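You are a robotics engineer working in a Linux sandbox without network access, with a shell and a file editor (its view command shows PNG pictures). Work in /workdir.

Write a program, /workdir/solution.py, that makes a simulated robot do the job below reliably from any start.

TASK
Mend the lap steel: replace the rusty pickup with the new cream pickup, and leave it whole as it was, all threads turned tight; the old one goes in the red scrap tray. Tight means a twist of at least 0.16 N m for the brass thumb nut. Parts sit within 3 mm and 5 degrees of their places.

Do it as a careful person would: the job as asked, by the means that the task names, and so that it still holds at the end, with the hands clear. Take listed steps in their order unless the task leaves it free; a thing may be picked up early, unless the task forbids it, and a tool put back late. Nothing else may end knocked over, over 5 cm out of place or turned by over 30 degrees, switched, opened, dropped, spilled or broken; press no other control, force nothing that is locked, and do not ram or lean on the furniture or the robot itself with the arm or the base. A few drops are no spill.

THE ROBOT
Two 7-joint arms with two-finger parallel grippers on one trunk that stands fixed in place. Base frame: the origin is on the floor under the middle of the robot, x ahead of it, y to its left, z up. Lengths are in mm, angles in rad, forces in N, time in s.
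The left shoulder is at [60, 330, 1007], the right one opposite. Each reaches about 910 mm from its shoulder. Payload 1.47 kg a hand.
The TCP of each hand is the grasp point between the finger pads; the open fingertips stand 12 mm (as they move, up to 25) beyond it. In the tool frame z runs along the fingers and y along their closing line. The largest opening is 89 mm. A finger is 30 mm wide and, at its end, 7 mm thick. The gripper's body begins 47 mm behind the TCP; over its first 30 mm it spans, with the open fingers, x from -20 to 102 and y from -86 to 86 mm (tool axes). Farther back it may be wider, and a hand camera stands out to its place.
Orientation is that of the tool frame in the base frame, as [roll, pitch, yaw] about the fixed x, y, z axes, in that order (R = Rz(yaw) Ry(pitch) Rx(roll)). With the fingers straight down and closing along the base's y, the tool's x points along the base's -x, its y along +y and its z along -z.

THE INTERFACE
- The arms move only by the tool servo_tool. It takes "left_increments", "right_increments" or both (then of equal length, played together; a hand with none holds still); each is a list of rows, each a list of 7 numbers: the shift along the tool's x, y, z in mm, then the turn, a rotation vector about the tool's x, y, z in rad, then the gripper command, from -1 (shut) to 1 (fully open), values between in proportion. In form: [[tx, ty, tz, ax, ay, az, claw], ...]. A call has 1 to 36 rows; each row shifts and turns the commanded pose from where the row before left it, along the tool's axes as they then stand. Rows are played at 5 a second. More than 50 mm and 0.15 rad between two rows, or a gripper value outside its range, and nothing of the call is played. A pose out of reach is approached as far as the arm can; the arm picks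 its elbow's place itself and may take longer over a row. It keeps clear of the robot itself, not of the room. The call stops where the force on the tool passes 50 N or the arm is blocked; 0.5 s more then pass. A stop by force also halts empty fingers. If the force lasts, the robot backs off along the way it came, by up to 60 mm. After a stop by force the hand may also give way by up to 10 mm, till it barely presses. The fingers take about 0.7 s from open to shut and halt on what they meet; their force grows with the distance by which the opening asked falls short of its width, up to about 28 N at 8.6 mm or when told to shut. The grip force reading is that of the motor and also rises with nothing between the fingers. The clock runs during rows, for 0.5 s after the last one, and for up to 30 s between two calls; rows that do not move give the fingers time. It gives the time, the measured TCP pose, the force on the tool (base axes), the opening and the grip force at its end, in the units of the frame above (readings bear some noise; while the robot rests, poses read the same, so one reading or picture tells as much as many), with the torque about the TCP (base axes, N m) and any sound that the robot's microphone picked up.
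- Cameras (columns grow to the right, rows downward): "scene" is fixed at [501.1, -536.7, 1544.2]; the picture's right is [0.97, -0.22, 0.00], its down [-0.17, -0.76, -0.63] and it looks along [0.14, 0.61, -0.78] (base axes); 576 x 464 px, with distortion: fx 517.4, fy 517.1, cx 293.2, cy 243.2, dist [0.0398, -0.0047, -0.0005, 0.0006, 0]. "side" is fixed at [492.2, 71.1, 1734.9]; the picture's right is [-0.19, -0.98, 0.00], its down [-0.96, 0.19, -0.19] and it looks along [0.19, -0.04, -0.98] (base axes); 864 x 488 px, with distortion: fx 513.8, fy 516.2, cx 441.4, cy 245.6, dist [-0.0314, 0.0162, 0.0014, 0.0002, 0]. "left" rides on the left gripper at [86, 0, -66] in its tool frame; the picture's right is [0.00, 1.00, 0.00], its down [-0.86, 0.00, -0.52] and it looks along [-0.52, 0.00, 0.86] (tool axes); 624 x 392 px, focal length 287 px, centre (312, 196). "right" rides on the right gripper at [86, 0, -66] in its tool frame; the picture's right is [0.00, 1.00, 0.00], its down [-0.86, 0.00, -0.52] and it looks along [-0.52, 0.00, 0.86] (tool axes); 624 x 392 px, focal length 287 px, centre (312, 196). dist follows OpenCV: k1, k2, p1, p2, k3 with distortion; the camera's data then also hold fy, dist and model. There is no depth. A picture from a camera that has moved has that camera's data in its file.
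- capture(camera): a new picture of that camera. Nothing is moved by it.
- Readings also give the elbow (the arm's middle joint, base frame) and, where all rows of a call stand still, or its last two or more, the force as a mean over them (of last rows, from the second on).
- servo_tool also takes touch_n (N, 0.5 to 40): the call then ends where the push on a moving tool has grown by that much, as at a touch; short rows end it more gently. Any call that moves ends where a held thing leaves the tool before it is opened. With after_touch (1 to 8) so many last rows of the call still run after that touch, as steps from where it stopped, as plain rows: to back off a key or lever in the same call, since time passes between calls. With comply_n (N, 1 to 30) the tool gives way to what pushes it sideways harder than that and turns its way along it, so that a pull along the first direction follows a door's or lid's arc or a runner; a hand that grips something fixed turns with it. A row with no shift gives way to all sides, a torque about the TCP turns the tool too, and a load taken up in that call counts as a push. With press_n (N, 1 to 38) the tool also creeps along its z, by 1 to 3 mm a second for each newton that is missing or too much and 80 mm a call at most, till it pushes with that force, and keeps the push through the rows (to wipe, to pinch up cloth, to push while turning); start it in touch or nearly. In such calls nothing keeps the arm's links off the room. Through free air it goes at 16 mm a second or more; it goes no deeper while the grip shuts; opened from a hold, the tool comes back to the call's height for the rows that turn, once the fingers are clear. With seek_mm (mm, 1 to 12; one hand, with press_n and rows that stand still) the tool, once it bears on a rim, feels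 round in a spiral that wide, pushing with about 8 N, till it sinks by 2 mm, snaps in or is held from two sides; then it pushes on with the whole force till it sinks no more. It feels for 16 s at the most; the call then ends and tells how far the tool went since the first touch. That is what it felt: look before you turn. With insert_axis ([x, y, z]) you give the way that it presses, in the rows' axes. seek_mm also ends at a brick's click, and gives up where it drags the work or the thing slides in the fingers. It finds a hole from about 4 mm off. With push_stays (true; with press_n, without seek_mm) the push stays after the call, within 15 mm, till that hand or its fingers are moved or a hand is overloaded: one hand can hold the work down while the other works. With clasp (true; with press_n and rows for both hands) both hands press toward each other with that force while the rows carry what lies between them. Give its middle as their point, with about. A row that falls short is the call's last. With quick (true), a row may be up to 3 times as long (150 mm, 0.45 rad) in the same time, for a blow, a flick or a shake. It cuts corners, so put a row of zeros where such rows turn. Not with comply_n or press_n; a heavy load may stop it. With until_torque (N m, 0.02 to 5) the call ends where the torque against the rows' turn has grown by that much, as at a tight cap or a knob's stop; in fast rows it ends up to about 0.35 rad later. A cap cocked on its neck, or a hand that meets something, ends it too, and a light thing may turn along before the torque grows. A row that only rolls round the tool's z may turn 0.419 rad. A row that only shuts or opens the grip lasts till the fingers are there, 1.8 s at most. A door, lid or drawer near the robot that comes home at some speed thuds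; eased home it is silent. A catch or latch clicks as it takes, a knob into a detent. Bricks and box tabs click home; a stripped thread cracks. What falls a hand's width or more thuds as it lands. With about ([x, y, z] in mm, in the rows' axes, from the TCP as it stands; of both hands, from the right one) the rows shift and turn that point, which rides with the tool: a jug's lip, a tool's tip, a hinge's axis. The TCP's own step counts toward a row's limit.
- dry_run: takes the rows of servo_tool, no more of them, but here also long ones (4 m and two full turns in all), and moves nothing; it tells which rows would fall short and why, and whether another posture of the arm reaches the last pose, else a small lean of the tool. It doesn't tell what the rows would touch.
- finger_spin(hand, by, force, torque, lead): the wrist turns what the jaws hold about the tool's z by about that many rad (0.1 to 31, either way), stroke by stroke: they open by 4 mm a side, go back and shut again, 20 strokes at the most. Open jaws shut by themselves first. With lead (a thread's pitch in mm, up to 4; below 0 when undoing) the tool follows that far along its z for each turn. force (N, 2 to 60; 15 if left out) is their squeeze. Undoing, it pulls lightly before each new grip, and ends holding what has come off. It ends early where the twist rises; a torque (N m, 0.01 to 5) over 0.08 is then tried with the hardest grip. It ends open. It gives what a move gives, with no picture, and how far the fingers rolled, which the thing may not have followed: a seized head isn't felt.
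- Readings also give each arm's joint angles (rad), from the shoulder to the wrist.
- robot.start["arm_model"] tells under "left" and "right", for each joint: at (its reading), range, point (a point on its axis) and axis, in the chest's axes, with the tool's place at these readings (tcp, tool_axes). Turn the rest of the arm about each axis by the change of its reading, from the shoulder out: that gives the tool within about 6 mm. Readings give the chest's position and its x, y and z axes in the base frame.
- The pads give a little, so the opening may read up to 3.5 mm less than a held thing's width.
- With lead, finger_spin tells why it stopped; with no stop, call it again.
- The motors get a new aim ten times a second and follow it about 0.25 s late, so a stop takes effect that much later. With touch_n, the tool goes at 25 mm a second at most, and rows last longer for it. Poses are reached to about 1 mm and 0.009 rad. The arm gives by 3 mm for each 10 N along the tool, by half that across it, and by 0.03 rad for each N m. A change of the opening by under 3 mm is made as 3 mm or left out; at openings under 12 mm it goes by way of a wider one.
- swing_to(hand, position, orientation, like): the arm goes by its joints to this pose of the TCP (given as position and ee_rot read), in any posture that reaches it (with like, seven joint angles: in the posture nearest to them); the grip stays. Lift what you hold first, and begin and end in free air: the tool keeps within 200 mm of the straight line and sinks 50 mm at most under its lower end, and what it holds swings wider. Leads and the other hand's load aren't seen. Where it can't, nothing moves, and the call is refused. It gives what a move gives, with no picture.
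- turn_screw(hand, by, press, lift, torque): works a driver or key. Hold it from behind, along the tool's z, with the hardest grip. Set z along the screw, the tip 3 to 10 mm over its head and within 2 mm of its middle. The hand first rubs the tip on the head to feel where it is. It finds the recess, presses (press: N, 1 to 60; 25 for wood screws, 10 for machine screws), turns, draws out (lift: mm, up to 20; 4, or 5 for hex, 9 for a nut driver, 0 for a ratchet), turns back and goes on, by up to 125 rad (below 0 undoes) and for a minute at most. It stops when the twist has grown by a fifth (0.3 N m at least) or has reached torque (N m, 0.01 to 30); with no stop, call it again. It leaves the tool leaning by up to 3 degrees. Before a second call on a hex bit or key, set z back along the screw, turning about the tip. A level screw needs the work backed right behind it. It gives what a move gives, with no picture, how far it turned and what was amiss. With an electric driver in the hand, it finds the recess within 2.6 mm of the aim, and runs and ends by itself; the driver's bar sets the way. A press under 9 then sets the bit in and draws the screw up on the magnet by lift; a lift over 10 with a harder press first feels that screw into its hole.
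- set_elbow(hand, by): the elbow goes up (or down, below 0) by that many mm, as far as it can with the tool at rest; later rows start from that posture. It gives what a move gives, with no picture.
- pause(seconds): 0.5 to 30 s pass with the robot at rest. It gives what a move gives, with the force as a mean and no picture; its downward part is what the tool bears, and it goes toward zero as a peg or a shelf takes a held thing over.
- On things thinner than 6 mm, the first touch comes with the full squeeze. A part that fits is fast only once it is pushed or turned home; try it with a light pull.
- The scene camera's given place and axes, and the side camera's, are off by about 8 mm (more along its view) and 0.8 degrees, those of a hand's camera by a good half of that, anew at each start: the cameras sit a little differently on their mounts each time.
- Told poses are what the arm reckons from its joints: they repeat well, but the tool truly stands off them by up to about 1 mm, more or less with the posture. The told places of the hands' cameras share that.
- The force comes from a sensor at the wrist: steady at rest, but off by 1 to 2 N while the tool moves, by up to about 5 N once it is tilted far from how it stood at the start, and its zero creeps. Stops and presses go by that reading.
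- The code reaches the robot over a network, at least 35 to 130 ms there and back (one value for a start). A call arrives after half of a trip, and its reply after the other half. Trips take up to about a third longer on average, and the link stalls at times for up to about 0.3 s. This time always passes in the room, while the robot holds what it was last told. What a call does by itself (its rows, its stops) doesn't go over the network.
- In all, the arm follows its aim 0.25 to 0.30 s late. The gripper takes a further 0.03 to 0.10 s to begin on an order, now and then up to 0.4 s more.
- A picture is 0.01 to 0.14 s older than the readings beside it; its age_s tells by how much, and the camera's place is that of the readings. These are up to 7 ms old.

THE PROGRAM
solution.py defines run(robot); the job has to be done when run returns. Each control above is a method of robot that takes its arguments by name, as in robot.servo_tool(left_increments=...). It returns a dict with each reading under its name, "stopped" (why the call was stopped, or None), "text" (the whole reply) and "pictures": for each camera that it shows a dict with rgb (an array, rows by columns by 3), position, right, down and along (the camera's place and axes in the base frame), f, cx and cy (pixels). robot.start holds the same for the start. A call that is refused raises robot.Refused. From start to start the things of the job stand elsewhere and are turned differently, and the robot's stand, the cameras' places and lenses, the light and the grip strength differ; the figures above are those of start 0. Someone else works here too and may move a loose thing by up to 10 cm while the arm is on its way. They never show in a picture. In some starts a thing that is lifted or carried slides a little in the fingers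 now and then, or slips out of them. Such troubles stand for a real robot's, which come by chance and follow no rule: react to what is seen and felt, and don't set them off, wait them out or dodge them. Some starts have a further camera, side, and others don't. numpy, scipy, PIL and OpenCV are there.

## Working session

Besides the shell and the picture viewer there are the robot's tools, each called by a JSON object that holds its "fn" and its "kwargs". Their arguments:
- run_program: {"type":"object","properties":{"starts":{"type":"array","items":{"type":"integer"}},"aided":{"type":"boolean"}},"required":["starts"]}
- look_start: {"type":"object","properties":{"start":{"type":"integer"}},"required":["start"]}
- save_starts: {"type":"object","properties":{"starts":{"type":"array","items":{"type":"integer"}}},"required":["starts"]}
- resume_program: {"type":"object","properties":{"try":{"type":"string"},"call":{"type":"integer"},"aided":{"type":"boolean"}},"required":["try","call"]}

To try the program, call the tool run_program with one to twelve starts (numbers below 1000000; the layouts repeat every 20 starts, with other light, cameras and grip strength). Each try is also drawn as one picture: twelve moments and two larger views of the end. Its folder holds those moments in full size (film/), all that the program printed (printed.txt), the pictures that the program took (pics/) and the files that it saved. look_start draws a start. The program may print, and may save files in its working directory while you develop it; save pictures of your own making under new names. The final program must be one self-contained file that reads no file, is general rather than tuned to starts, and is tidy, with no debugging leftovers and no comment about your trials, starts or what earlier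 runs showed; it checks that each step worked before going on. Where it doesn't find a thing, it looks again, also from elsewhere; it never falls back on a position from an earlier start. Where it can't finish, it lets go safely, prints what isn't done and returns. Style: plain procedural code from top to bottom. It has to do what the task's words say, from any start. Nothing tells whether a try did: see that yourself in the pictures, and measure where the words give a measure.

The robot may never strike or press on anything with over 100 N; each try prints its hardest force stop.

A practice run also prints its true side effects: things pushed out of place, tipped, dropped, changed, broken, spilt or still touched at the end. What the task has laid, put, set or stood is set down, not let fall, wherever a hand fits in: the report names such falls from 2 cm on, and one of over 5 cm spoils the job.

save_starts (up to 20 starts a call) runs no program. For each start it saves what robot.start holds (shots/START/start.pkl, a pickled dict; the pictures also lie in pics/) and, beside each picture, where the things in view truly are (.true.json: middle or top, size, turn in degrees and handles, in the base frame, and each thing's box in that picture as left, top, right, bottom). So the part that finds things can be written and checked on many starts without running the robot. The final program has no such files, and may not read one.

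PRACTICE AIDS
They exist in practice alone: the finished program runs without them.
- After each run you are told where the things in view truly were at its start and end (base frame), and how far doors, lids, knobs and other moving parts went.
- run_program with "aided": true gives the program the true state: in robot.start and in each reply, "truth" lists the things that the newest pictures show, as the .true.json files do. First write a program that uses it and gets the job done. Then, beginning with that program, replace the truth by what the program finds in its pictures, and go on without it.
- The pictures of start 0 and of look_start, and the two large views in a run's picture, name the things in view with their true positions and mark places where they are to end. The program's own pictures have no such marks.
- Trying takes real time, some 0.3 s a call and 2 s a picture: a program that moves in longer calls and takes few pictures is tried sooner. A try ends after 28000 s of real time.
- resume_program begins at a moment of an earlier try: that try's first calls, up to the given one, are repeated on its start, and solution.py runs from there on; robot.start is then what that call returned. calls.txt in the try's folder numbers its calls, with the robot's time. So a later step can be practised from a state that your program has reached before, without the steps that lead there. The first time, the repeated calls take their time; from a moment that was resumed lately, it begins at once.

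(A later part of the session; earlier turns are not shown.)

```bash
cd /workdir && cat src/e_job.py
```

```text
# ---------------------------------------------------------------- choosing grips and places

HOVER = 40
SHORT_OF = frame(-HOVER * UP)
LEANS = np.arange(-0.4, 1.16, 0.025)  # about the closing line; above 0 the camera rises
UPS = np.array([np.sin(LEANS), 0 * LEANS, -np.cos(LEANS)])  # upward at each lean, in the tool's frame


def facing(job, hand, name, pose):
    """The same pose of a symmetric thing, with its x as nearly as may be away from the shoulder."""
    return twin(name, pose, frame(turn=outward(job, hand, pose[:3, 3]) * UP))


def wide_of(width):
    return min(width + 17, OPEN)


def fits_at(job, hand, heights, tool, width):
    """Whether a hand can come to this pose with open fingers, and close them, without meeting anything."""
    stages = ((tool, width), (tool, wide_of(width)), (tool @ SHORT_OF, wide_of(width)))
    return (is_easy(job, hand, tool) and within_reach(job, hand, raised(tool, HOVER))
            and all(headroom(heights, apply(pose, hand_points(opening))) > 1 for pose, opening in stages))


def square_grip(job, hand, name, poses, most_lean):
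    """The usual grip on an upright part, leaning as little as lets the hand take it to all these poses."""
    heights, thing = height_map(job, name), THINGS[name]
    for lean in np.arange(0, most_lean + 0.01, 0.05):
        grip = frame((thing.hold + 14 * np.sin(lean)) * UP) @ HANG @ frame(turn=(0, lean, 0))
        tools = [facing(job, hand, name, pose) @ grip for pose in poses]
        if (tilt(poses[0]) < 0.25 and fits_at(job, hand, heights, tools[0], thing.width)
                and all(within_reach(job, hand, raised(tool, HOVER)) for tool in tools)):
            return grip
    return None


def pinches(name, pose):
    """The many ways to pinch a part as it lies: how awkward each is, the tool's pose and the width."""
    for (axis, width, point), side in product(THINGS[name].pinches, (-1, 1)):
        across = side * pose[:3, :3] @ axis
        if abs(across[2]) < 0.55:
            ahead = np.cross(UP, across) / np.hypot(*across[:2])
            level = frame(apply(pose, point), np.array([ahead, across, np.cross(ahead, across)]).T)
            for lean, aside, depth in product(np.arange(-3, 6) * 0.15, (-10, -5, 0, 5, 10), np.arange(9, -5, -2.6)):
                cost = 0.5 * abs(lean) + abs(across[2]) + 0.02 * (abs(aside) - depth) + 0.005 * (abs(point[0]) + width)
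                yield cost, level @ frame(turn=(0, lean, 0)) @ frame((aside, 0, depth - fingertip(width))), width


@cache
def hand_depths(width):
    """How far a hand reaches below its TCP at each lean, both holding this width and letting it go."""
    return (np.vstack([*finger_solids(width), *finger_solids(wide_of(width)), *HAND_BODY]) @ UPS).min(0)


def setting_lean(name, grip, width):
    """How the tool is to lean when it sets the part on the table, and how poor the outcome is.

    Upright is best. A part that cannot be righted in one go is laid on its side, to be taken anew.
    """
    part = inverse(grip)
    hand_first = hand_depths(width) < (corners(name, part) @ UPS).min(0) + 2.5
    tilts = np.arccos(np.clip(part[:3, 2] @ UPS, -1, 1))
    costs = np.where(tilts < THINGS[name].steady, tilts, 2 + abs(tilts - np.pi / 2)) + 0.2 * abs(LEANS) + 9 * hand_first
    return LEANS[costs.argmin()], costs.min()


def any_grip(job, name):
    """The hand, tool pose and width with which a part is best taken as it lies and set down again."""
    pose, heights = job.places[name], height_map(job, name)
    plans = sorted(((cost + setting_lean(name, inverse(pose) @ tool, width)[1], tool, width)
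                    for cost, tool, width in pinches(name, pose)), key=lambda plan: plan[0])
    hands = nearest_hands(job, pose[:3, 3])
    for (_, tool, width), hand in product(plans, hands):
        if fits_at(job, hand, heights, tool, width):
            return hand, tool, width
    raise Setback(f"there is no way to take the {name} as it lies")


def resting(job, hand, place, aside):
    """The pose in which a hand, turned aside from facing outward, sets its part on the table at a place."""
    arm = job.arms[hand]
    lean, _ = setting_lean(arm.held, arm.grip, arm.width)
    pose = frame(turn=(outward(job, hand, place) + aside) * UP) @ HANG @ frame(turn=(0, lean, 0)) @ inverse(arm.grip)
    return frame(place - (*middle(arm.held, pose)[:2], corners(arm.held, pose)[:, 2].min())) @ pose


def room_for(job, name):
    """For each cell of the table, how far bare table reaches beyond the part's ends there."""
    bare = np.uint8(job.bare & (height_map(job, name) == TABLE))
    return cv2.distanceTransform(bare, cv2.DIST_L2, 5) * CELL - max(corners(name)[:, 0].max(), 30)


def free_place(job, hand, wish, taker):
    """A place on the bare table near the wished one, from which the taker can have the held part; and the hand's turn."""
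    arm = job.arms[hand]
    heights, room = height_map(job, arm.held), room_for(job, arm.held)[::3, ::3]
    places = np.c_[PLAN[::3, ::3][room > 8], np.full((room > 8).sum(), TABLE)]
    places = places[np.argsort(np.linalg.norm(places - wish, axis=1) - 3 * np.minimum(room[room > 8], 30))]
    lean, outcome = setting_lean(arm.held, arm.grip, arm.width)
    for place, aside in product(places, (0,) if outcome < 2 and lean < 0.4 else (np.pi / 2, -np.pi / 2)):
        if (within_reach(job, taker, frame(place + 2 * HOVER * UP) @ HANG)
                and fits_at(job, hand, heights, resting(job, hand, place, aside) @ arm.grip, arm.width)):
            return place, aside
    raise Setback(f"there is no room to put the {arm.held} down")


# ---------------------------------------------------------------- taking and placing

def approach(job, hand, name, tool, width):
    """Looks at a part from just short of a tool pose and, if it is where it was thought to be, closes in."""
    before = job.places[name]
    travel(job, hand, tool @ SHORT_OF, wide_of(width))
    see(job, "guitar" if name in job.seated else name, look(job, hand))
    pose = twin(name, job.places[name], before)
    if distance(before, pose) > 10 or angle_between(before, pose) > 0.2:
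        return False
    job.places[name], tool = pose, pose @ inverse(before) @ tool
    move(job, hand, tool @ SHORT_OF @ frame(10 * UP))
    if move(job, hand, tool, step=5, touch_n=5):
        note_lost(job, name)
        raise Setback(f"the fingers met something on the way to the {name}")
    return True


def lift(job, hand, name, grip, width):
    arm = job.arms[hand]
    if not is_holding(job, hand, width):
        note_lost(job, name)
        raise Setback(f"the fingers missed the {name}")
    arm.held, arm.grip, arm.width = name, grip, width
    job.seated.discard(name)
    if move(job, hand, raised(arm.aim, 14), step=3, touch_n=12):
        raise Setback(f"the {name} is stuck")


def take(job, hand, name, tool, width):
    """Picks a part up; tells whether it was still there to be picked up so."""
    grip = inverse(job.places[name]) @ tool
    if not approach(job, hand, name, tool, width):
        return False
    set_jaws(job, hand, 0)
    lift(job, hand, name, grip, width)
    return True


def fetch(job, name, seat, most_lean=0.2):
    """Takes a part squarely, in a hand that reaches the seat. One that lies askew or too far off is first moved."""
    hands = nearest_hands(job, seat[:3, 3])
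    for _ in range(7):
        search(job, name)
        grips = {hand: square_grip(job, hand, name, [job.places[name], seat], most_lean) for hand in hands}
        hand = next((hand for hand in hands if grips[hand] is not None), None)
        if hand:
            job.places[name] = facing(job, hand, name, job.places[name])
            if take(job, hand, name, job.places[name] @ grips[hand], THINGS[name].width):
                return hand
        else:
            hand, tool, width = any_grip(job, name)
            if take(job, hand, name, tool, width):
                put_on_table(job, hand, job.places[name][:3, 3], hands[0])
    raise Setback(f"the {name} cannot be brought where it belongs")


def bring(job, hand, pose):
    """Carries the held part over a pose. To and from its pocket, a pickup keeps to a lane clear of stud and hand rest."""
    name = job.arms[hand].held
    if THINGS[name].shape is PICKUP:
        here, lane = job.places[name], [frame(job.places["guitar"][:3, :3] @ (x, -28, 0)) for x in (0, -130)]
        start, end = off_seat(job, name, here)[0], off_seat(job, name, pose)[0]
        if start < 10 < end:
            for shift in lane:
                carry(job, hand, shift @ here)
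        elif end < 10 and start > 100:
            for shift in reversed(lane):
                carry(job, hand, shift @ pose)
    carry(job, hand, pose)


def lower(job, hand, pose):
    """Lowers the held part to a pose till it touches; gives how far above the pose it stopped."""
    arm = job.arms[hand]
    height = (job.places[arm.held] - pose)[2, 3]
    move(job, hand, raised(pose, height) @ arm.grip)
    if height < 15 or not move(job, hand, raised(pose, 13) @ arm.grip, step=4, touch_n=4):
        move(job, hand, raised(pose, -6) @ arm.grip, step=1.5, touch_n=4)
    return (job.places[arm.held] - pose)[2, 3]


def release(job, hand):
    """Opens the fingers, draws them back and gives a picture of what they left."""
    arm = job.arms[hand]
    arm.held = None
    set_jaws(job, hand, wide_of(arm.width))
    move(job, hand, arm.aim @ SHORT_OF, step=10)
    return look(job, hand)


def put_on_table(job, hand, wish, taker):
    name = job.arms[hand].held
    for _ in range(4):
        place, aside = free_place(job, hand, wish, taker)
        bring(job, hand, resting(job, hand, place, aside))
        view = look(job, hand)
        see_in_hand(job, hand, view)
        note_bare_table(job, view)
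        column, row = np.round(cell_of(place)).astype(int)
        if room_for(job, name)[row, column] > 0:
            if lower(job, hand, resting(job, hand, place, aside)) < 12:
                view = release(job, hand)
                with suppress(Setback):  # a part that has rolled over is searched for when it is needed
                    see(job, name, view)
                return
            job.bare &= np.linalg.norm(PLAN - place[:2], axis=2) > 30
    raise Setback(f"no clear place was found for the {name}")


def put_into(job, hand, base, seat):
    """Lowers the held part to its seat in the tray or on the guitar; gives how far above it stopped."""
    name = job.arms[hand].held
    for _ in range(3):
        before = job.places[base] @ seat
        bring(job, hand, facing(job, hand, name, before))
        view = look(job, hand)
        if not see_in_hand(job, hand, view):
            raise Setback(f"the {name} does not sit well in the fingers")
        see(job, base, view)
        pose = job.places[base] @ seat
        if distance(before, pose) < 10:
            return lower(job, hand, twin(name, pose, job.places[name]))
    raise Setback(f"the {base} does not stay put")


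# ---------------------------------------------------------------- the nut

NUT_GRIP = frame(THINGS["nut"].hold * UP) @ HANG
THREAD = 6  # its length; the pitch is 1
TIGHT = 0.16  # N m


def on_stud(job):
    aside, above, angle = off_seat(job, "nut", job.places["nut"])
    return aside < 2.5 and above < 10 and angle < 0.12


def go_to_nut(job, hand):
    if not approach(job, hand, "nut", facing(job, hand, "nut", job.places["nut"]) @ NUT_GRIP, THINGS["nut"].width):
        raise Setback("the nut is not where it was")


def centre_on_nut(job, hand):
    """Sets the open fingers squarely round the nut, as high as it now stands on its stud; gives that height."""
    arm = job.arms[hand]
    view = look(job, hand)
    see(job, "guitar", view)
    seat = job.places["guitar"] @ THINGS["nut"].seat
    height = np.clip((arm.aim - seat)[2, 3] - THINGS["nut"].hold, 0, THREAD)
    found = match(job, "nut", [view], raised(seat, height), (0.4, 0.4, 3, 0.01, 0.01, 0))
    if found is None:
        note_lost(job, "nut")
        raise Setback("the nut is not on its stud")
    height = (found.pose - seat)[2, 3]
    job.places["nut"] = frame(seat[:3, 3] + height * UP, heading(arm.aim) * UP)
    move(job, hand, job.places["nut"] @ NUT_GRIP, step=3)
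    return height


def comes_away(job, hand):
    """Grips the nut and pulls lightly; lets go again if the thread still holds it."""
    set_jaws(job, hand, 0)
    if not move(job, hand, raised(job.arms[hand].aim, 6), step=1, touch_n=5):
        return True
    set_jaws(job, hand, wide_of(THINGS["nut"].width))
    centre_on_nut(job, hand)
    return False


def unscrew(job, hand):
    go_to_nut(job, hand)
    job.seated.discard("nut")
    height = centre_on_nut(job, hand)
    for _ in range(10):
        spin(job, hand, by=-float(np.clip(2 * np.pi * (THREAD + 0.5 - height), 5, 31)), lead=-1)
        if not is_holding(job, hand, THINGS["nut"].width):
            height = centre_on_nut(job, hand)
            if height < THREAD - 0.7 or not comes_away(job, hand):
                continue
        return lift(job, hand, "nut", NUT_GRIP, THINGS["nut"].width)
    raise Setback("the nut does not come off")


def holds_twist(job, hand):
    """Turns the gripped nut on by a few degrees at most, till the wrist at rest feels the twist that is asked for."""
    idle, twist = job.reading[hand + "_moment"][2], 0
    set_jaws(job, hand, 0)
    for _ in range(7):
        follow(job, hand, [job.arms[hand].aim @ frame(turn=0.02 * UP)] * 4)
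        twist = job.reading[hand + "_moment"][2] - idle
        if twist > 1.1 * TIGHT:
            break
    set_jaws(job, hand, wide_of(THINGS["nut"].width))
    return twist > 1.1 * TIGHT


def screw_tight(job, hand):
    for turn in (3, 31, 31, 31, 31, 31):
        stopped = spin(job, hand, by=turn, lead=1, torque=1.5 * TIGHT)
        height = centre_on_nut(job, hand)
        if stopped and height < 1.8 and holds_twist(job, hand):
            return
    raise Setback("the nut does not come tight")


# ---------------------------------------------------------------- the steps

def take_nut_off(job):
    hand, name = job.worker, "nut"
    search(job, "guitar")
    search(job, name)
    beside = apply(job.places["guitar"], (-135, 75, 0))
    if on_stud(job):
        unscrew(job, hand)
        put_on_table(job, hand, beside, hand)
    elif corners(name, job.places[name])[:, 2].min() > TABLE + 15 or tilt(job.places[name]) > 0.2:
        hand, tool, width = any_grip(job, name)
        if not take(job, hand, name, tool, width):
            raise Setback("the nut is not where it was")
        put_on_table(job, hand, beside, job.worker)


def take_rest_off(job):
    """Stands the hand rest across the fretboard, out of the pickups' way."""
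    name, stand = "hand rest", frame((0, -84, 0))
    search(job, "guitar")
    hand = fetch(job, name, job.places["guitar"] @ stand, most_lean=0.45)
    if put_into(job, hand, "guitar", stand) > 6:
        raise Setback(f"the {name} does not come to stand")
    see(job, name, release(job, hand))


def in_tray(job, name):
    points = apply(inverse(job.places["tray"]), corners(name, job.places[name]))
    return (abs(points) < (69, 49, 34)).all()


def scrap(job, name):
    for thing in ("guitar", "tray", name):
        search(job, thing)
    floor = frame(4 * UP)
    if not in_tray(job, name):
        hand = fetch(job, name, job.places["tray"] @ floor)
        if put_into(job, hand, "tray", floor) > 7:
            raise Setback(f"the {name} does not reach the tray's floor")
        view = release(job, hand)
        see(job, "tray", view)
        see(job, name, view)
    if not in_tray(job, name):
        raise Setback(f"the {name} is not in the tray")


def is_seated(job, name):
    aside, above, angle = off_seat(job, name, job.places[name])
    return np.hypot(aside, above) < 2.2 and angle < 0.05


def check_seated(job, name, view):
    see(job, "guitar", view)
    found = match(job, name, [view], job.places["guitar"] @ THINGS[name].seat, (0.5, 0.5, 0.3, 0.003, 0.003, 0.005))
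    if found and found.support > 0.75:
        job.places[name] = found.pose
    else:
        note_lost(job, name)
        search(job, name)
    if not is_seated(job, name):
        raise Setback(f"the {name} does not sit right")
    job.seated.add(name)


def put_on(job, name):
    """Fits a pickup or the hand rest to the guitar; where it catches, pushes a little, then tries just beside."""
    search(job, "guitar")
    search(job, name)
    if is_seated(job, name):
        return job.seated.add(name)
    seat = THINGS[name].seat
    hand = fetch(job, name, job.places["guitar"] @ seat, most_lean=0.45)
    for beside in ((0, 0, 0), (0, 0.8, 0), (0, -0.8, 0), (0.8, 0, 0), (-0.8, 0, 0)):
        gap = put_into(job, hand, "guitar", frame(beside) @ seat)
        if gap > 2.5:
            move(job, hand, raised(job.arms[hand].aim, -gap - 5), step=1, touch_n=10)
        if off_seat(job, name, job.places[name])[1] < 2.5:
            return check_seated(job, name, release(job, hand))
    raise Setback(f"the {name} does not go home")


def put_nut_on(job):
    hand, name = job.worker, "nut"
    search(job, "guitar")
    search(job, name)
    if on_stud(job):
        go_to_nut(job, hand)
    else:
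        thread = raised(THINGS[name].seat, THREAD)
        hand = fetch(job, name, job.places["guitar"] @ thread, most_lean=0)
        if abs(put_into(job, hand, "guitar", thread)) > 2.5:
            raise Setback("the nut does not find its stud")
        job.arms[hand].held = None
    screw_tight(job, hand)
    move(job, hand, raised(job.arms[hand].aim, HOVER), step=10)
    view = look_at(job, hand, apply(job.places["guitar"], (-15, 0, 0)), 200)
    check_seated(job, "nut", view)
    check_seated(job, "hand rest", view)


def let_go(job):
    """Sets down whatever a hand still holds and lifts the hands from the work."""
    for hand, arm in job.arms.items():
        try:
            if arm.held:
                put_on_table(job, hand, job.places[arm.held][:3, 3], hand)
        except (Setback, job.robot.Refused) as trouble:
            print(f"While setting down: {trouble}.")
        try:
            if arm.held:
                move(job, hand, raised(arm.aim, TABLE + 15 - arm.aim[2, 3]), step=3, touch_n=4)
                note_lost(job, arm.held)
                arm.held = None
            if arm.opening == 0:
                set_jaws(job, hand, wide_of(max(job.reading[hand + "_opening"], 24)))
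            if arm.aim[2, 3] < TRAVEL_HEIGHT - 20:
                move(job, hand, raised(arm.aim, TRAVEL_HEIGHT - 10 - arm.aim[2, 3]), step=10)
            unwind(job, hand)
        except (Setback, job.robot.Refused) as trouble:
            print(f"While letting go: {trouble}.")


TRIES = 10


def attempt(job, what, step, *arguments):
    for _ in range(TRIES):
        try:
            step(job, *arguments)
            return True
        except (Setback, job.robot.Refused) as trouble:
            print(f"Could not yet {what}: {trouble}.")
            let_go(job)
    return False


STEPS = (
    ("find the guitar", survey),
    ("take the nut off", take_nut_off),
    ("take the hand rest off", take_rest_off),
    ("put the old pickup in the tray", scrap, "old pickup"),
    ("fit the new pickup", put_on, "new pickup"),
    ("put the hand rest back", put_on, "hand rest"),
    ("screw the nut tight", put_nut_on),
)


def run(robot):
    job = begin(robot)
    for number, step in enumerate(STEPS):
        if not attempt(job, *step):
            print("Not done: " + "; ".join(left[0] for left in STEPS[number:]) + ".")
            break
    else:
        print("The lap steel is mended.")
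    for hand in HANDS:
        attempt(job, "clear the hands", go_home, hand)
```

```bash
cd /workdir && cat src/d_seeing.py
```

```text
# ---------------------------------------------------------------- finding things

NEAR = (3, 3, 0.8, 0.002, 0.002, 0.03)
ROUGH = (12, 12, 3, 0.003, 0.003, 0.1)
FLAT = (3, 3, 2, 0.01, 0.01, 0.1)
ASKEW = (3, 3, 3, 0.1, 0.1, 0.1)


def look(job, camera):
    picture = job.robot.capture(camera=camera)["pictures"][camera]
    if camera in HANDS:
        return make_view(picture, job.arms[camera].mount, job.reading[camera + "_opening"])
    return make_view(picture)


def look_at(job, hand, place, reach, aside=0.0, lean=0.0):
    pose = outlook(job, hand, place, reach, aside, lean)
    travel(job, hand, raised(pose, max(0, 20 - headroom(height_map(job), apply(pose, hand_points(OPEN))))))
    return look(job, hand)


def look_wide(job, hand, place):
    return look_at(job, hand, place, 400, lean=0.45)


def look_round(job, hand, place):
    """Three close views of a place, from different sides."""
    return [look_at(job, hand, place, *stand) for stand in ((190, 1.35, 0), (215, 0, 0.35), (190, -1.35, 0))]


def note_bare_table(job, view):
    """Brings the map of bare table up to date wherever no known thing is in the way."""
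    known = view.blind.copy()
    for name, pose in job.places.items():
        for solid in solids(name, pose):
            paint(known, view, solid, 255)
    seen = from_above(view, np.float32(cv2.dilate(known, np.ones((11, 11))) == 0), TABLE) > 0.99
    seen &= np.linalg.norm(PLAN - view.camera[:2, 3], axis=2) < 1.6 * (view.camera[2, 3] - TABLE)
    teal = cv2.medianBlur(from_above(view, likeness(view, TEAL), TABLE), 3) > 0.3
    job.bare[seen] = teal[seen]


def note_place(job, name, pose):
    job.places[name] = pose
    job.lost.discard(name)
    if name == "guitar":
        for part in job.seated:
            job.places[part] = pose @ THINGS[part].seat


def note_lost(job, name):
    job.lost.add(name)
    job.seated.discard(name)


def off_seat(job, name, pose):
    """How far a part is from its place on the guitar: sideways, up and in angle."""
    seat = job.places["guitar"] @ THINGS[name].seat
    off = inverse(seat) @ twin(name, pose, seat)
    return np.linalg.norm(off[:2, 3]), off[2, 3], angle_between(off, np.eye(4))


def covers_of(job, name, pose):
    """The solids of the parts that may hide this thing."""
    top = corners(name, pose)[:, 2].max() if name != "guitar" else 0
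    return [solid for other in set(PARTS) & set(job.places) - {name} - job.lost
            if corners(other, job.places[other])[:, 2].max() > top for solid in solids(other, job.places[other])]


def match(job, name, views, guess, slack, axes=np.eye(3)):
    """Fits a thing near a guess; gives the fit if its edges and its colour are there, and a pickup's poles."""
    shape, covers = THINGS[name].shape, covers_of(job, name, guess)
    if shape is PICKUP and "guitar" in job.places:
        aside, above, angle = off_seat(job, name, guess)
        if aside < 4 and above < 10 and angle < 0.15:  # the pocket hides its foot
            shape = [(np.maximum(solid, (-np.inf, -np.inf, 10 - above)), material) for solid, material in shape]
    found = fit(shape, guess, views, slack, covers, axes)
    if found.support < 0.6 or (THINGS[name].shape is PICKUP and len(found.marks) > 10 and found.marks.mean() < 0.45):
        return None
    return found if np.mean([colour_share(name, shape, found.pose, view, covers) for view in views]) > 0.3 else None


def best_of(fits):
    return max(filter(None, fits), key=lambda found: found.merit, default=None)


def see(job, name, view):
    """Finds a thing where it should be or else standing on the table nearby, and notes its pose."""
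    found = None if name in job.lost else match(job, name, [view], job.places[name], NEAR)
    if found is None or found.support < 0.75:
        score, pose = spot(name, view)
        found = best_of([found, match(job, name, [view], pose, ROUGH) if score > 0.4 else None])
    if found is None:
        note_lost(job, name)
        raise Setback(f"the {name} is not where it was")
    note_place(job, name, found.pose)


def see_in_hand(job, hand, view):
    """Measures how the held part sits between the fingers; tells whether that worked."""
    arm = job.arms[hand]
    guess, axes = view.tool @ inverse(arm.grip), view.tool[:3, :3]
    sunk = match(job, arm.held, [view], guess, (0.7, 1, 4, 0.01, 0.02, 0.01), axes)
    slid = match(job, arm.held, [view], guess, (6, 1, 6, 0.015, 0.2, 0.015), axes)
    found = sunk if sunk and (not slid or sunk.support > slid.support - 0.08) else slid
    if found:
        job.places[arm.held] = found.pose
        arm.grip = inverse(found.pose) @ view.tool
    return bool(found)


def regions(job, name, view):
    """A number for each pixel by what it should show: 0 table, 1 wood, 254 a border or none of the work, 255 a finger."""
    guitar = job.places["guitar"]
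    rows, columns = np.nonzero(job.bare)
    table = PLAN[rows, columns][cv2.convexHull(np.c_[columns, rows], returnPoints=False).ravel()]
    rays = np.dstack([(np.dstack(np.meshgrid(*map(np.arange, view.blind.shape[::-1]))) - view.centre) / view.f,
                      np.ones(view.blind.shape)]) @ view.camera[:3, :3].T
    ground = view.camera[:3, 3] + rays * (TABLE - view.camera[2, 3]) / np.minimum(rays[..., 2:], -0.1)
    top = np.zeros(PLAN.shape[:2], np.uint8)
    fill_hull(top, cell_of(table), 1)
    on_table = sample(cv2.erode(top, np.ones((3, 3))), cell_of(ground), 0, cv2.INTER_NEAREST) > 0
    numbers = np.where(on_table & (apply(inverse(guitar), ground)[..., 0] < 110), 0, 254).astype(np.uint8)
    for solid, material in GUITAR + [(POCKET[POCKET[:, 2] == 0], 6 if name == "old pickup" else 1)]:
        paint(numbers, view, apply(guitar, solid), material or 3)
    for number, other in enumerate(set(job.places) - {name, "guitar"} - job.lost, 7):
        for solid in solids(other, job.places[other]):
            paint(numbers, view, solid, number)
    numbers[cv2.morphologyEx(numbers, cv2.MORPH_GRADIENT, np.ones((7, 7))) > 0] = 254
    return np.maximum(numbers, view.blind)


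def evidence(job, name, view):
    """From -1 to 1 for each pixel: whether it looks more like the part than like what should be there."""
    numbers = regions(job, name, view)
    like = likeness(view, THINGS[name].colour)
    signs = np.minimum(2 * like - 1, 0) * (numbers == 254)
    for number in np.unique(numbers[numbers < 254]):
        inside = numbers == number
        signs[inside] = (like - likeness(view, (*np.median(view.colour[inside], axis=0)[1:], 0.22, 0.22)))[inside]
    wood = numbers == 1
    if name == "old pickup":  # rust has the hue of wood, but is darker and mottled
        light = view.colour[..., 0]
        near, far = (cv2.GaussianBlur(light * wood, (0, 0), size) / cv2.GaussianBlur(wood + 1e-6, (0, 0), size)
                     for size in (3, 40))
        mottle = cv2.medianBlur(np.uint8(np.minimum(abs(light - near) * wood * 1000, 255)), 7)
        signs[wood] = (2 * like * np.clip((mottle - 8.0) / 10, 0, 1) * np.clip((far - light) / 0.15, 0, 1) - 1)[wood]
    return np.float32(signs)


def covered(views, maps, surface, turns, places):
    """For many poses at once: the evidence that the part's outline takes in, in square mm."""
    points, normals = surface
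    total = np.zeros(len(places))
    for view, image in zip(views, maps):
        seen = (view.camera[:3, :3].T @ turns).astype(np.float32)
        at = seen @ points.T + np.float32(apply(inverse(view.camera), places))[..., None]
        depth = np.maximum(at[:, 2], 20)
        area = np.maximum(-(at * (seen @ normals.T)).sum(1), 0) / depth ** 3
        pixels = (at[:, :2] / depth[:, None]).transpose(0, 2, 1) * view.f + np.float32(view.centre)
        total += (area * sample(image, pixels)).sum(1) * (view.camera[2, 3] - TABLE) ** 2
    return total / len(views)


def scatter(views, maps, count, dice):
    """Random points above the table that lie on the evidence in one of the views."""
    odds = np.array([np.maximum(cv2.blur(image, (7, 7)), 0) ** 2 for image in maps], float) + 1e-12
    which, rows, columns = np.unravel_index(dice.choice(odds.size, count, p=odds.ravel() / odds.sum()), odds.shape)
    cameras = np.array([view.camera for view in views])[which]
    rays = np.c_[(np.c_[columns, rows] - views[0].centre) / views[0].f, np.ones(count)]
    rays = (cameras[:, :3, :3] @ rays[..., None])[..., 0]
    return cameras[:, :3, 3] + rays * (dice.uniform(TABLE, TABLE + 70, (count, 1)) - cameras[:, 2:3, 3]) / rays[:, 2:]


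def hunt(job, name, views, maps, lie=None):
    """The likeliest poses of a part: random ones, each then improved by trials.

    With a lie, the part rests flat, rolled by that angle about its x; without one it may lean anyhow.
    """
    dice, count = np.random.default_rng(0), 12000
    centre, heights = middle(name), height_map(job, name)
    surface = np.float32(skin([solid - centre for solid in solids(name)], 240))
    rolled = frame(turn=(lie or 0, 0, 0)) @ frame(-centre)
    freedom = np.array([6, 6, 6, 0.25, 0.25, 0.25] if lie is None else [6, 6, 0, 0, 0, 0.25])
    turns = Rotation.from_rotvec(dice.uniform(-np.pi, np.pi, (count, 1)) * UP) * Rotation.from_rotvec(
        dice.normal(size=(count, 3)) * dice.choice((0.5, 2), (count, 1)) if lie is None else (lie, 0, 0))
    places = scatter(views, maps, count, dice) - turns.apply(dice.choice(surface[0], count)) / 2
    for number, spread in enumerate(np.geomspace(1, 0.1, 24)):
        if lie is not None:
            places[:, 2] = sample(heights, cell_of(places)[None], TABLE, cv2.INTER_NEAREST)[0] - corners(name, rolled)[:, 2].min()
        scores = covered(views, maps, surface, turns.as_matrix(), places)
        winners = np.arange(0, len(scores), 8) + scores.reshape(-1, 8).argmax(1)
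        winners = winners[np.argsort(-scores[winners])[:300 - 10 * number]]
        best = [frame(places[n], turns[n].as_matrix()) @ frame(-centre) for n in winners[:70] if scores[n] > 40]
        jumps = dice.normal(size=(8 * len(winners), 6)) * spread * freedom
        jumps[::8] = 0
        turns = Rotation.from_rotvec(jumps[:, 3:]) * turns[winners.repeat(8)]
        places = np.clip(places[winners.repeat(8)] + jumps[:, :3], (-2000, -2000, TABLE + 8), (2000, 2000, TABLE + 85))
    poses = []
    for pose in best:
        if all(distance(pose, other) > 8 or angle_between(twin(name, pose, other), other) > 0.3 for other in poses):
            poses.append(pose)
    return poses


def pin_down(job, name, views):
    """The pose of a part, however it lies, from close views; None if it does not show there."""
    maps, side = [evidence(job, name, view) for view in views], THINGS[name].side
    flat = [pose for lie in (0, side, -side, np.pi) for pose in hunt(job, name, views, maps, lie)[:2]]
    askew = hunt(job, name, views, maps)[:5] + [job.places["guitar"] @ THINGS[name].seat]
    # An outline hardly tells which side is up.
    askew += [askew[0] @ frame(middle(name), (n * np.pi / 2, 0, 0)) @ frame(-middle(name)) for n in (1, 2, 3)]
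    if name in job.places:  # it may have fallen straight down
        last = job.places[name]
        askew.append(raised(last, -headroom(height_map(job, name), corners(name, last))))
    flat = best_of(match(job, name, views, guess, FLAT) for guess in flat)
    askew = best_of(match(job, name, views, guess, ASKEW) for guess in askew)
    found = flat if flat and (not askew or flat.merit > 0.9 * askew.merit) else askew
    return found and found.pose


def lookouts(job, name):
    """One view after another: over the thing's last place, from the fixed cameras, then along the table."""
    if name in job.places:
        place = np.append(job.places[name][:2, 3], TABLE)
        yield look_wide(job, nearest_hands(job, place)[0], place)
    for hand in HANDS:
        go_home(job, hand)
    for camera in job.robot.start["pictures"]:
        if camera not in HANDS:
            yield look(job, camera)
    for y in (100, 400, -200, -500):
        place = np.array([640, y, TABLE])
        yield look_wide(job, nearest_hands(job, place)[0], place)


def leads(job, name):
    """The places worth a close look for a thing, one after another."""
    if name in PARTS and name in job.places:
        yield job.places[name]
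    for view in lookouts(job, name):
        if name in PARTS:
            yield from hunt(job, name, [view], [evidence(job, name, view)])[:1]
        else:
            score, guess = spot(name, view)
            yield from [guess] if score > 0.4 else []


def search(job, name):
    """Looks for a thing that is not where it was, and makes sure of it from close by."""
    if name in job.places and name not in job.lost:
        return
    note_lost(job, name)
    for guess in leads(job, name):
        place = middle(name, guess) if name in PARTS else guess[:3, 3]
        hand = nearest_hands(job, place)[0]
        with suppress(Setback):
            if name not in PARTS:
                return see(job, name, look_at(job, hand, place, 340, lean=0.2))
            pose = pin_down(job, name, look_round(job, hand, place))
            if pose is not None:
                return note_place(job, name, pose)
    raise Setback(f"the {name} is nowhere to be seen")


def solve_mount(views, fits, height, weight):
    """How the camera sits on its mount, and the pose of a level thing, from fits of it in several views."""
    guess = frame((*fits[0].pose[:2, 3], height), heading(fits[0].pose) * UP)
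    spread = np.array([5, 5, 5, 0.008, 0.008, 0.008, 30, 30, 0.3, 0.0005, 0.0005, 0.2] + [0.4] * 3 * len(views))

    def unpack(values):
        values = values * spread
        return frame(values[:3], values[3:6]), nudged(guess, np.eye(3), values[6:12]), values[12:].reshape(-1, 3)

    def misses(values):
        mount, pose, arm_errors = unpack(values)
        terms = [values]
        for view, found, error in zip(views, fits, arm_errors):
            pixels = project(view, apply(pose, found.points) + error, view.told @ mount)
            terms.append(((pixels - found.targets) * found.normals).sum(1) * weight / np.sqrt(len(pixels)))
        return np.concatenate(terms)

    result = least_squares(misses, np.zeros(len(spread)))
    if result.cost > weight ** 2 * len(views):
        raise Setback("the views do not agree")
    return unpack(result.x)[:2]


def calibrate(job, hand, name, height, weight):
    """Looks at a thing from three sides to learn both its pose and how the hand's camera sits."""
    search(job, name)
    wide = look_wide(job, hand, job.places[name][:3, 3])
    see(job, name, wide)
    views = look_round(job, hand, job.places[name][:3, 3])
    fits = [match(job, name, [view], job.places[name], (6, 6, 5, 0.01, 0.01, 0.02)) for view in views]
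    if not all(fits):
        raise Setback(f"the {name} is not where it was")
    job.arms[hand].mount, pose = solve_mount(views, fits, height, weight)
    note_place(job, name, pose)
    wide.camera = wide.told @ job.arms[hand].mount
    note_bare_table(job, wide)


def survey(job):
    """Finds the guitar, the tray and the new pickup, and calibrates both hands' cameras."""
    start = job.robot.start
    views = {camera: make_view(picture, opening=start.get(camera + "_opening"))
             for camera, picture in start["pictures"].items()}
    for name in {"guitar", "tray", "new pickup"} - set(job.places):
        score, pose = max((spot(name, view) for view in views.values()), key=lambda item: item[0])
        if score > 0.5:
            note_place(job, name, pose)
    for hand in HANDS:
        note_bare_table(job, views[hand])
    search(job, "guitar")
    job.worker, helper = nearest_hands(job, job.places["guitar"][:3, 3])
    calibrate(job, helper, "tray", TABLE, weight=4)
    calibrate(job, job.worker, "guitar", TABLE + 42, weight=10)
```

```bash
cd /workdir && cat src/b_vision.py; cat dev/ed.py dev/mkresume.py dev/t.py
```

```text
# ---------------------------------------------------------------- pictures

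CAMERA_ON_TOOL = frame((86.43, 0, -66.85), [[0, -0.85636, -0.51638], [1, 0, 0], [0, -0.51638, 0.85636]])


def fingertip(opening):
    """How far the fingers reach beyond the TCP."""
    return 24.5 - 12.5 * (opening / 89) ** 3


def finger_solids(opening, margin=0.0):
    tip, gap = fingertip(opening) + margin, opening / 2 - 0.7 * margin
    pieces = (block(-15 - margin, 15 + margin, gap, gap + 7.5 + 1.7 * margin, -20, tip),
              block(-18, 18, gap, gap + 21, -45, tip - 24), block(-18, 18, gap + 10, 80, -55, tip - 60))
    return [piece * (1, side, 1) for piece in pieces for side in (-1, 1)]


def make_view(picture, mount=np.eye(4), opening=None):
    """A picture as lightness and colour against the table's top, with its camera and blind parts."""
    rgb, f, cx, cy = (picture[key] for key in ("rgb", "f", "cx", "cy"))
    if "dist" in picture:
        lens = np.array([[f, 0, cx], [0, picture.get("fy", f), cy], [0, 0, 1]])
        rgb = cv2.undistort(rgb, lens, np.array(picture["dist"], float), None, np.array([[f, 0, cx], [0, f, cy], [0, 0, 1]]))
    logs = np.log(cv2.GaussianBlur(rgb.astype(np.float32), (0, 0), 0.7) + 6)
    colour = np.dstack([logs.mean(2), logs[..., 0] - logs[..., 1], logs[..., 1] - logs[..., 2]])
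    top = colour[(colour[..., 1] < -0.2) & (colour[..., 0] > 3.6)]
    colour -= np.median(top, axis=0) if len(top) > 500 else np.float32([4.5, -0.41, 0])
    told = frame(picture["position"], np.array([picture[key] for key in ("right", "down", "along")]).T)
    view = SimpleNamespace(colour=colour, f=f, centre=np.array([cx, cy]), told=told, camera=told @ mount,
                           tool=told @ inverse(CAMERA_ON_TOOL), blind=np.zeros(rgb.shape[:2], np.uint8))
    if opening is not None:
        for solid in finger_solids(opening, 1.5):
            paint(view.blind, view, apply(view.tool, solid), 255)
    return view


def project(view, points, camera=None):
    seen = apply(inverse(view.camera if camera is None else camera), points)
    return seen[..., :2] / np.maximum(seen[..., 2:], 1) * view.f + view.centre


def fill_hull(canvas, pixels, value):
    """Fills the convex hull of the pixels and gives the indices of its corners."""
    hull = cv2.convexHull(pixels.astype(np.float32), returnPoints=False).ravel()
    cv2.fillConvexPoly(canvas, np.round(pixels[hull] * 16).astype(np.int32), value, shift=4)
    return hull


def paint(canvas, view, solid, value):
    if apply(inverse(view.camera), solid)[:, 2].min() > 15:
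        return fill_hull(canvas, project(view, solid), value)
    return None


def sample(image, pixels, outside=0, method=cv2.INTER_LINEAR):
    return cv2.remap(image, pixels.astype(np.float32), None, method, borderValue=(outside,) * 4)


def likeness(view, colour):
    """From 0 to 1 for each pixel: how well it matches the colour."""
    away = (((view.colour[..., 1:] - np.float32(colour[:2])) / np.float32(colour[2:])) ** 2).sum(2)
    return 1 / (1 + away ** 2)


def render(shape, pose, view, covers):
    """For each pixel the number of the solid that it shows (255: hidden), and the solids' outlines."""
    layer = np.zeros_like(view.blind)
    eye = apply(inverse(pose), view.camera[:3, 3])
    hulls = []
    for n, (solid, _) in enumerate(shape):
        turned_away = np.ptp(solid[:, 2]) == 0 and eye[2] - solid[0, 2] < 0.3 * np.linalg.norm(eye - solid[0])
        hulls.append(None if turned_away else paint(layer, view, apply(pose, solid), n + 1))
    for solid in covers:
        paint(layer, view, solid, 255)
    return np.maximum(layer, view.blind), hulls


def material_table(shape):
    return np.array([0] + [material for _, material in shape] + [0] * (255 - len(shape)))


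def edge_points(shape, pose, view, covers):
    """Points along those edges of a shape that the view should show, their normals and materials."""
    layer, hulls = render(shape, pose, view, covers)
    material_of = material_table(shape)
    found = [np.zeros((0, 6))]
    for n, ((solid, material), hull) in enumerate(zip(shape, hulls)):
        if hull is None or not material:
            continue
        ring = solid[np.append(hull, hull[0])]
        sides = np.diff(project(view, apply(pose, ring)), axis=0)
        lengths = np.linalg.norm(sides, axis=1) + 1e-9
        ends = np.append(0, np.cumsum(lengths))
        at = np.arange(1e-10, min(ends[-1], 6000), 3.0)
        side = np.searchsorted(ends, at) - 1
        points = ring[side] + (ring[side + 1] - ring[side]) * ((at - ends[side]) / lengths[side])[:, None]
        normals = sides[side][:, ::-1] * (1, -1) / lengths[side, None]
        lines = project(view, apply(pose, points))[:, None] + normals[:, None] * np.array([[-3], [0], [2], [4]])
        across = sample(layer, lines, 255, cv2.INTER_NEAREST)
        on, beyond = across[:, 1], across[:, 2]
        keep = (across.max(1) < 255) & (beyond <= n) & (material_of[beyond] != material)
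        keep &= (on <= n + 1) | (material_of[on] == material)
        found.append(np.c_[points, normals, np.full(len(at), material)][keep])
    found = np.vstack(found)
    return found[:, :3], found[:, 3:5], found[:, 5]


def edge_strength(view, pixels, normals, reach):
    """How strongly the picture changes along each normal, in half-pixel steps out to the reach."""
    steps = np.arange(-2 * reach - 2, 2 * reach + 3) / 2
    lines = pixels[:, None] + normals[:, None] * steps[:, None]
    along = normals[:, None, ::-1] * (1, -1)
    profile = sum(sample(view.colour, lines + k * along, np.nan) for k in (-1, 0, 1)) / 3
    change = (profile[:, 4:] - profile[:, :-4]) * np.float32([0.5, 1, 0.7])
    return np.nan_to_num(np.linalg.norm(change, axis=2))


def nearest_edges(view, pixels, normals, width):
    """For each point, how many pixels along its normal a strong near edge lies, and its strength."""
    strength = edge_strength(view, pixels, normals, 5)
    before, middle, after = strength[:, :-2], strength[:, 1:-1], strength[:, 2:]
    at = np.arange(-9, 10) / 2
    merit = middle * ((middle >= before) & (middle > after)) * np.exp(-0.5 * (at / width) ** 2)
    best = np.arange(len(pixels)), merit.argmax(1)
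    fraction = (after - before)[best] / (2 * (2 * middle - before - after)[best] + 1e-6)
    return at[best[1]] + np.clip(fraction, -1, 1) / 2, middle[best]


def nudged(pose, axes, change):
    """The pose shifted along the given axes and turned round them."""
    turn = Rotation.from_rotvec(axes @ change[3:]).as_matrix()
    return frame(pose[:3, 3] + axes @ change[:3], turn @ pose[:3, :3])


def fit(shape, guess, views, slack, covers=(), axes=np.eye(3)):
    """Lays a shape's edges on the pictures'. slack is how far off the guess may be along and round the axes.

    Two rounds of random trials get near; three of robust least squares finish. The support is the
    share of the shape's visible edges that the pictures bear out.
    """
    slack = np.asarray(slack, float) + 1e-6
    change = np.zeros(6)
    dice = np.random.default_rng(0)
    for spread, width in ((1, 2.5), (0.3, 1.2), (0, 2.5), (0, 1.5), (0, 1.2)):
        pose = nudged(guess, axes, change * slack)
        shifted = [nudged(guess, axes, (change + unit / 100) * slack) for unit in np.eye(6)]
        seen = []
        for view in views:
            points, normals, materials = edge_points(shape, pose, view, covers)
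            pixels = project(view, apply(pose, points))
            moves = np.array([project(view, apply(other, points)) for other in shifted]) - pixels
            if len(points):
                seen.append((view, pixels, normals, points, materials, 100 * (moves * normals).sum(2).T))
        if sum(len(item[1]) for item in seen) < 20:
            return SimpleNamespace(pose=guess, support=0.0, merit=0.0)
        pixels, normals, points, materials, slopes = (np.concatenate(column) for column in list(zip(*seen))[1:])
        if spread:
            reach = int(min(70, 4 + 2.5 * spread * np.linalg.norm(slopes, axis=1).max()))
            strength = np.vstack([edge_strength(*item[:3], reach) for item in seen])
            strength = cv2.GaussianBlur(strength / (strength + 0.15), (0, 0), 2 * width, sigmaY=0.01)
            trials = dice.normal(size=(3000, 6)) * spread * dice.uniform(0, 1, (3000, 1)) ** 0.3
            columns = np.clip(np.round(2 * (slopes @ trials.T + reach)).astype(int), 0, 4 * reach)
            change = change + trials[np.take_along_axis(strength, columns, 1).mean(0).argmax()]
            continue
        offset, strength = np.hstack([nearest_edges(*item[:3], width) for item in seen])
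        swell = 0.4 * (materials[:, None] == np.unique(materials))  # blur widens or narrows each material
        system = np.c_[slopes, swell]
        prior = np.append(change, np.zeros(swell.shape[1]))
        step = np.zeros(len(prior))
        for _ in range(8):
            weight = strength ** 2 / (strength ** 2 + 0.01) / (1 + ((offset - system @ step) / (0.4 * width)) ** 2)
            step = np.linalg.solve(system.T @ (system * weight[:, None]) + np.eye(len(prior)),
                                   system.T @ (weight * offset) - prior)
        change = change + step[:6]
    good = (abs(offset - system @ step) < 1) & (strength > 0.07)
    targets = pixels + normals * (offset - swell @ step[6:])[:, None]
    return SimpleNamespace(pose=nudged(guess, axes, change * slack), support=good.mean(),
                           merit=good.sum() - (~good).sum(), marks=good[materials == 2],
                           points=points[good], normals=normals[good], targets=targets[good])


def colour_share(name, shape, pose, view, covers):
    """How well the thing's place in the picture shows the thing's colour."""
    inside = material_table(shape)[render(shape, pose, view, covers)[0]] == 1
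    return likeness(view, THINGS[name].colour)[inside].mean() if inside.any() else 0.0


# ---------------------------------------------------------------- the table from above

CELL = 3.0
PLAN = np.dstack(np.meshgrid(np.arange(380, 1100, CELL), np.arange(-900, 1000, CELL)))


def cell_of(points):
    return (np.asarray(points)[..., :2] - PLAN[0, 0]) / CELL


def from_above(view, image, height):
    """An image of this view as it would lie on a level plane; 0 where the camera does not see."""
    pixels = project(view, np.dstack([PLAN, np.full(PLAN.shape[:2], height)]))
    return sample(image * (view.blind == 0), np.clip(pixels, -10, 10000))


def spot(name, view):
    """Where a patch of the thing's colour and outline stands out most on the table: how much (up to 2), and its pose."""
    thing, points = THINGS[name], corners(name)
    level = frame((TABLE - points[:, 2].min()) * UP)
    contrast = from_above(view, likeness(view, thing.colour) - likeness(view, TEAL), TABLE + 0.65 * np.ptp(points[:, 2]))
    radius = int(np.linalg.norm(points[:, :2], axis=1).max() / CELL) + 6
    best = 0.0, level
    for yaw in np.arange(0, thing.period or 0.01, min(0.17, 8 / radius)):
        pose = frame(turn=yaw * UP) @ level
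        layer = np.zeros((2 * radius + 1,) * 2, np.uint8)
        for solid, material in thing.shape:
            fill_hull(layer, apply(pose, solid)[:, :2] / CELL + radius, 1 if material == 1 or name != "guitar" else 2)
        ring = cv2.dilate(layer, np.ones((11, 11))).astype(bool) & ~cv2.dilate(layer, np.ones((3, 3))).astype(bool)
        stencil = (layer == 1) / (layer == 1).sum() - ring / ring.sum()
        _, score, _, (column, row) = cv2.minMaxLoc(cv2.filter2D(contrast, -1, stencil, borderType=cv2.BORDER_CONSTANT))
        if score > best[0]:
            best = score, frame((*PLAN[row, column], 0)) @ pose
    return best
def sub(p,a,b):
    s=open(p).read(); assert s.count(a)==1,(p,a,s.count(a)); open(p,'w').write(s.replace(a,b))
def between(p,a,b,new):
    s=open(p).read(); i=s.index(a); j=s.index(b,i); open(p,'w').write(s[:i]+new+s[j:])
A,B,C,D,E=('/workdir/src/%s.py'%n for n in('a_models','b_vision','c_arms','d_seeing','e_job'))
# usage: mkresume.py pNNN.pkl first_step  -> dev/_resume.py
import sys,pickle,base64,zlib
d=pickle.load(open(sys.argv[1],'rb'))
st={k:d[k] for k in('places','arms','seated','lost','worker','bare')}
blob=base64.b64encode(zlib.compress(pickle.dumps(st))).decode()
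open('/workdir/dev/_resume.py','w').write(f'''
import base64 as _b64, zlib as _zl
def begin(robot):
    st=_pk.loads(_zl.decompress(_b64.b64decode("{blob}")))
    job=SimpleNamespace(robot=robot,reading=robot.pause(seconds=0.5),arms={{h:SimpleNamespace(**a) for h,a in st['arms'].items()}},worker=st['worker'],places=st['places'],lost=st['lost'],seated=st['seated'],bare=np.unpackbits(st['bare'])[:PLAN[...,0].size].reshape(PLAN.shape[:2])>0)
    for k,v in globals().get('_EXTRA',{{}}).items(): setattr(job,k,v)
    _D['job']=job; return job
STEPS=STEPS[{sys.argv[2]}:]
''')
import sys,pickle,glob,json,time
for _f in sorted(glob.glob('/workdir/src/*.py')): exec(open(_f).read())
np.set_printoptions(precision=2,suppress=True,linewidth=170)
X0=np.load('/workdir/dev/x0.npy'); M0=frame(X0[:3],X0[3:6]/100)
NAMES={'new cream pickup':'new pickup','rusty pickup':'old pickup','chrome hand rest':'hand rest','brass thumb nut':'nut','red scrap tray':'tray'}
def tool_of(r,h='left'): return frame(r[h+'_position'],Rotation.from_euler('xyz',r[h+'_ee_rot']).as_matrix())
def tposes(truth):
    out={}
    for t in truth or []:
        if t['name'] in NAMES:
            out[NAMES[t['name']]]=frame([*t['centre'][:2],t['foot_top_z'][0]],[0,0,np.radians(t['yaw']+(0 if t['name']=='red scrap tray' else 90))])
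    return out
def load(f,M=None):
    d=pickle.load(open(f,'rb')); h=d.get('hand','left')
    v=make_view(d['pic'],np.eye(4) if M is None else M,d['r'][h+'_opening'] if h in ('left','right') else None); v.rgb=d['pic']['rgb']; v.truth=tposes(d['truth']); v.name=f; v.r=d['r']
    return v
def draw(v,fits,s=2,txt=''):
    im=cv2.resize(v.rgb[:,:,::-1],None,fx=s,fy=s,interpolation=cv2.INTER_CUBIC)
    c,_=cv2.findContours(cv2.resize(v.blind,None,fx=s,fy=s),cv2.RETR_LIST,cv2.CHAIN_APPROX_NONE); cv2.drawContours(im,c,-1,(255,0,255),1)
    for name,f in fits:
        P=edge_points(THINGS[name].shape,f.pose,v,[])[0]
        for Q,col in ((P,(0,0,255)),(getattr(f,'points',P[:0]),(0,255,0))):
            for a in project(v,apply(f.pose,Q)): cv2.circle(im,tuple(np.round((a+0.5)*s-0.5).astype(int)),1,col,-1 if s>1 else 1)
    cv2.putText(im,v.name[-24:]+' '+txt,(5,16),0,0.5,(0,255,255),1)
    return im
def sheet(ims,cols,out='/workdir/v/m1.png'):
    H=max(i.shape[0] for i in ims);W=max(i.shape[1] for i in ims)
    ims=[cv2.copyMakeBorder(i,0,H-i.shape[0],0,W-i.shape[1],0) for i in ims]
    while len(ims)%cols: ims.append(ims[0]*0)
    cv2.imwrite(out,np.vstack([np.hstack(ims[r:r+cols]) for r in range(0,len(ims),cols)]))
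def desc(T): return np.r_[T[:3,3],np.degrees(Rotation.from_matrix(T[:3,:3]).as_euler('xyz'))]
def job_of(f):
    d=pickle.load(open(f,'rb'))
    job=SimpleNamespace(places=d['places'],lost=d['lost'],seated=d['seated'],worker=d['worker'],reading=d['r'],arms={h:SimpleNamespace(**a) for h,a in d['arms'].items()},bare=np.unpackbits(d['bare'])[:PLAN[...,0].size].reshape(PLAN.shape[:2])>0)
    h=d['hand']; return job,load(f,job.arms[h].mount if h in HANDS else None),h
```

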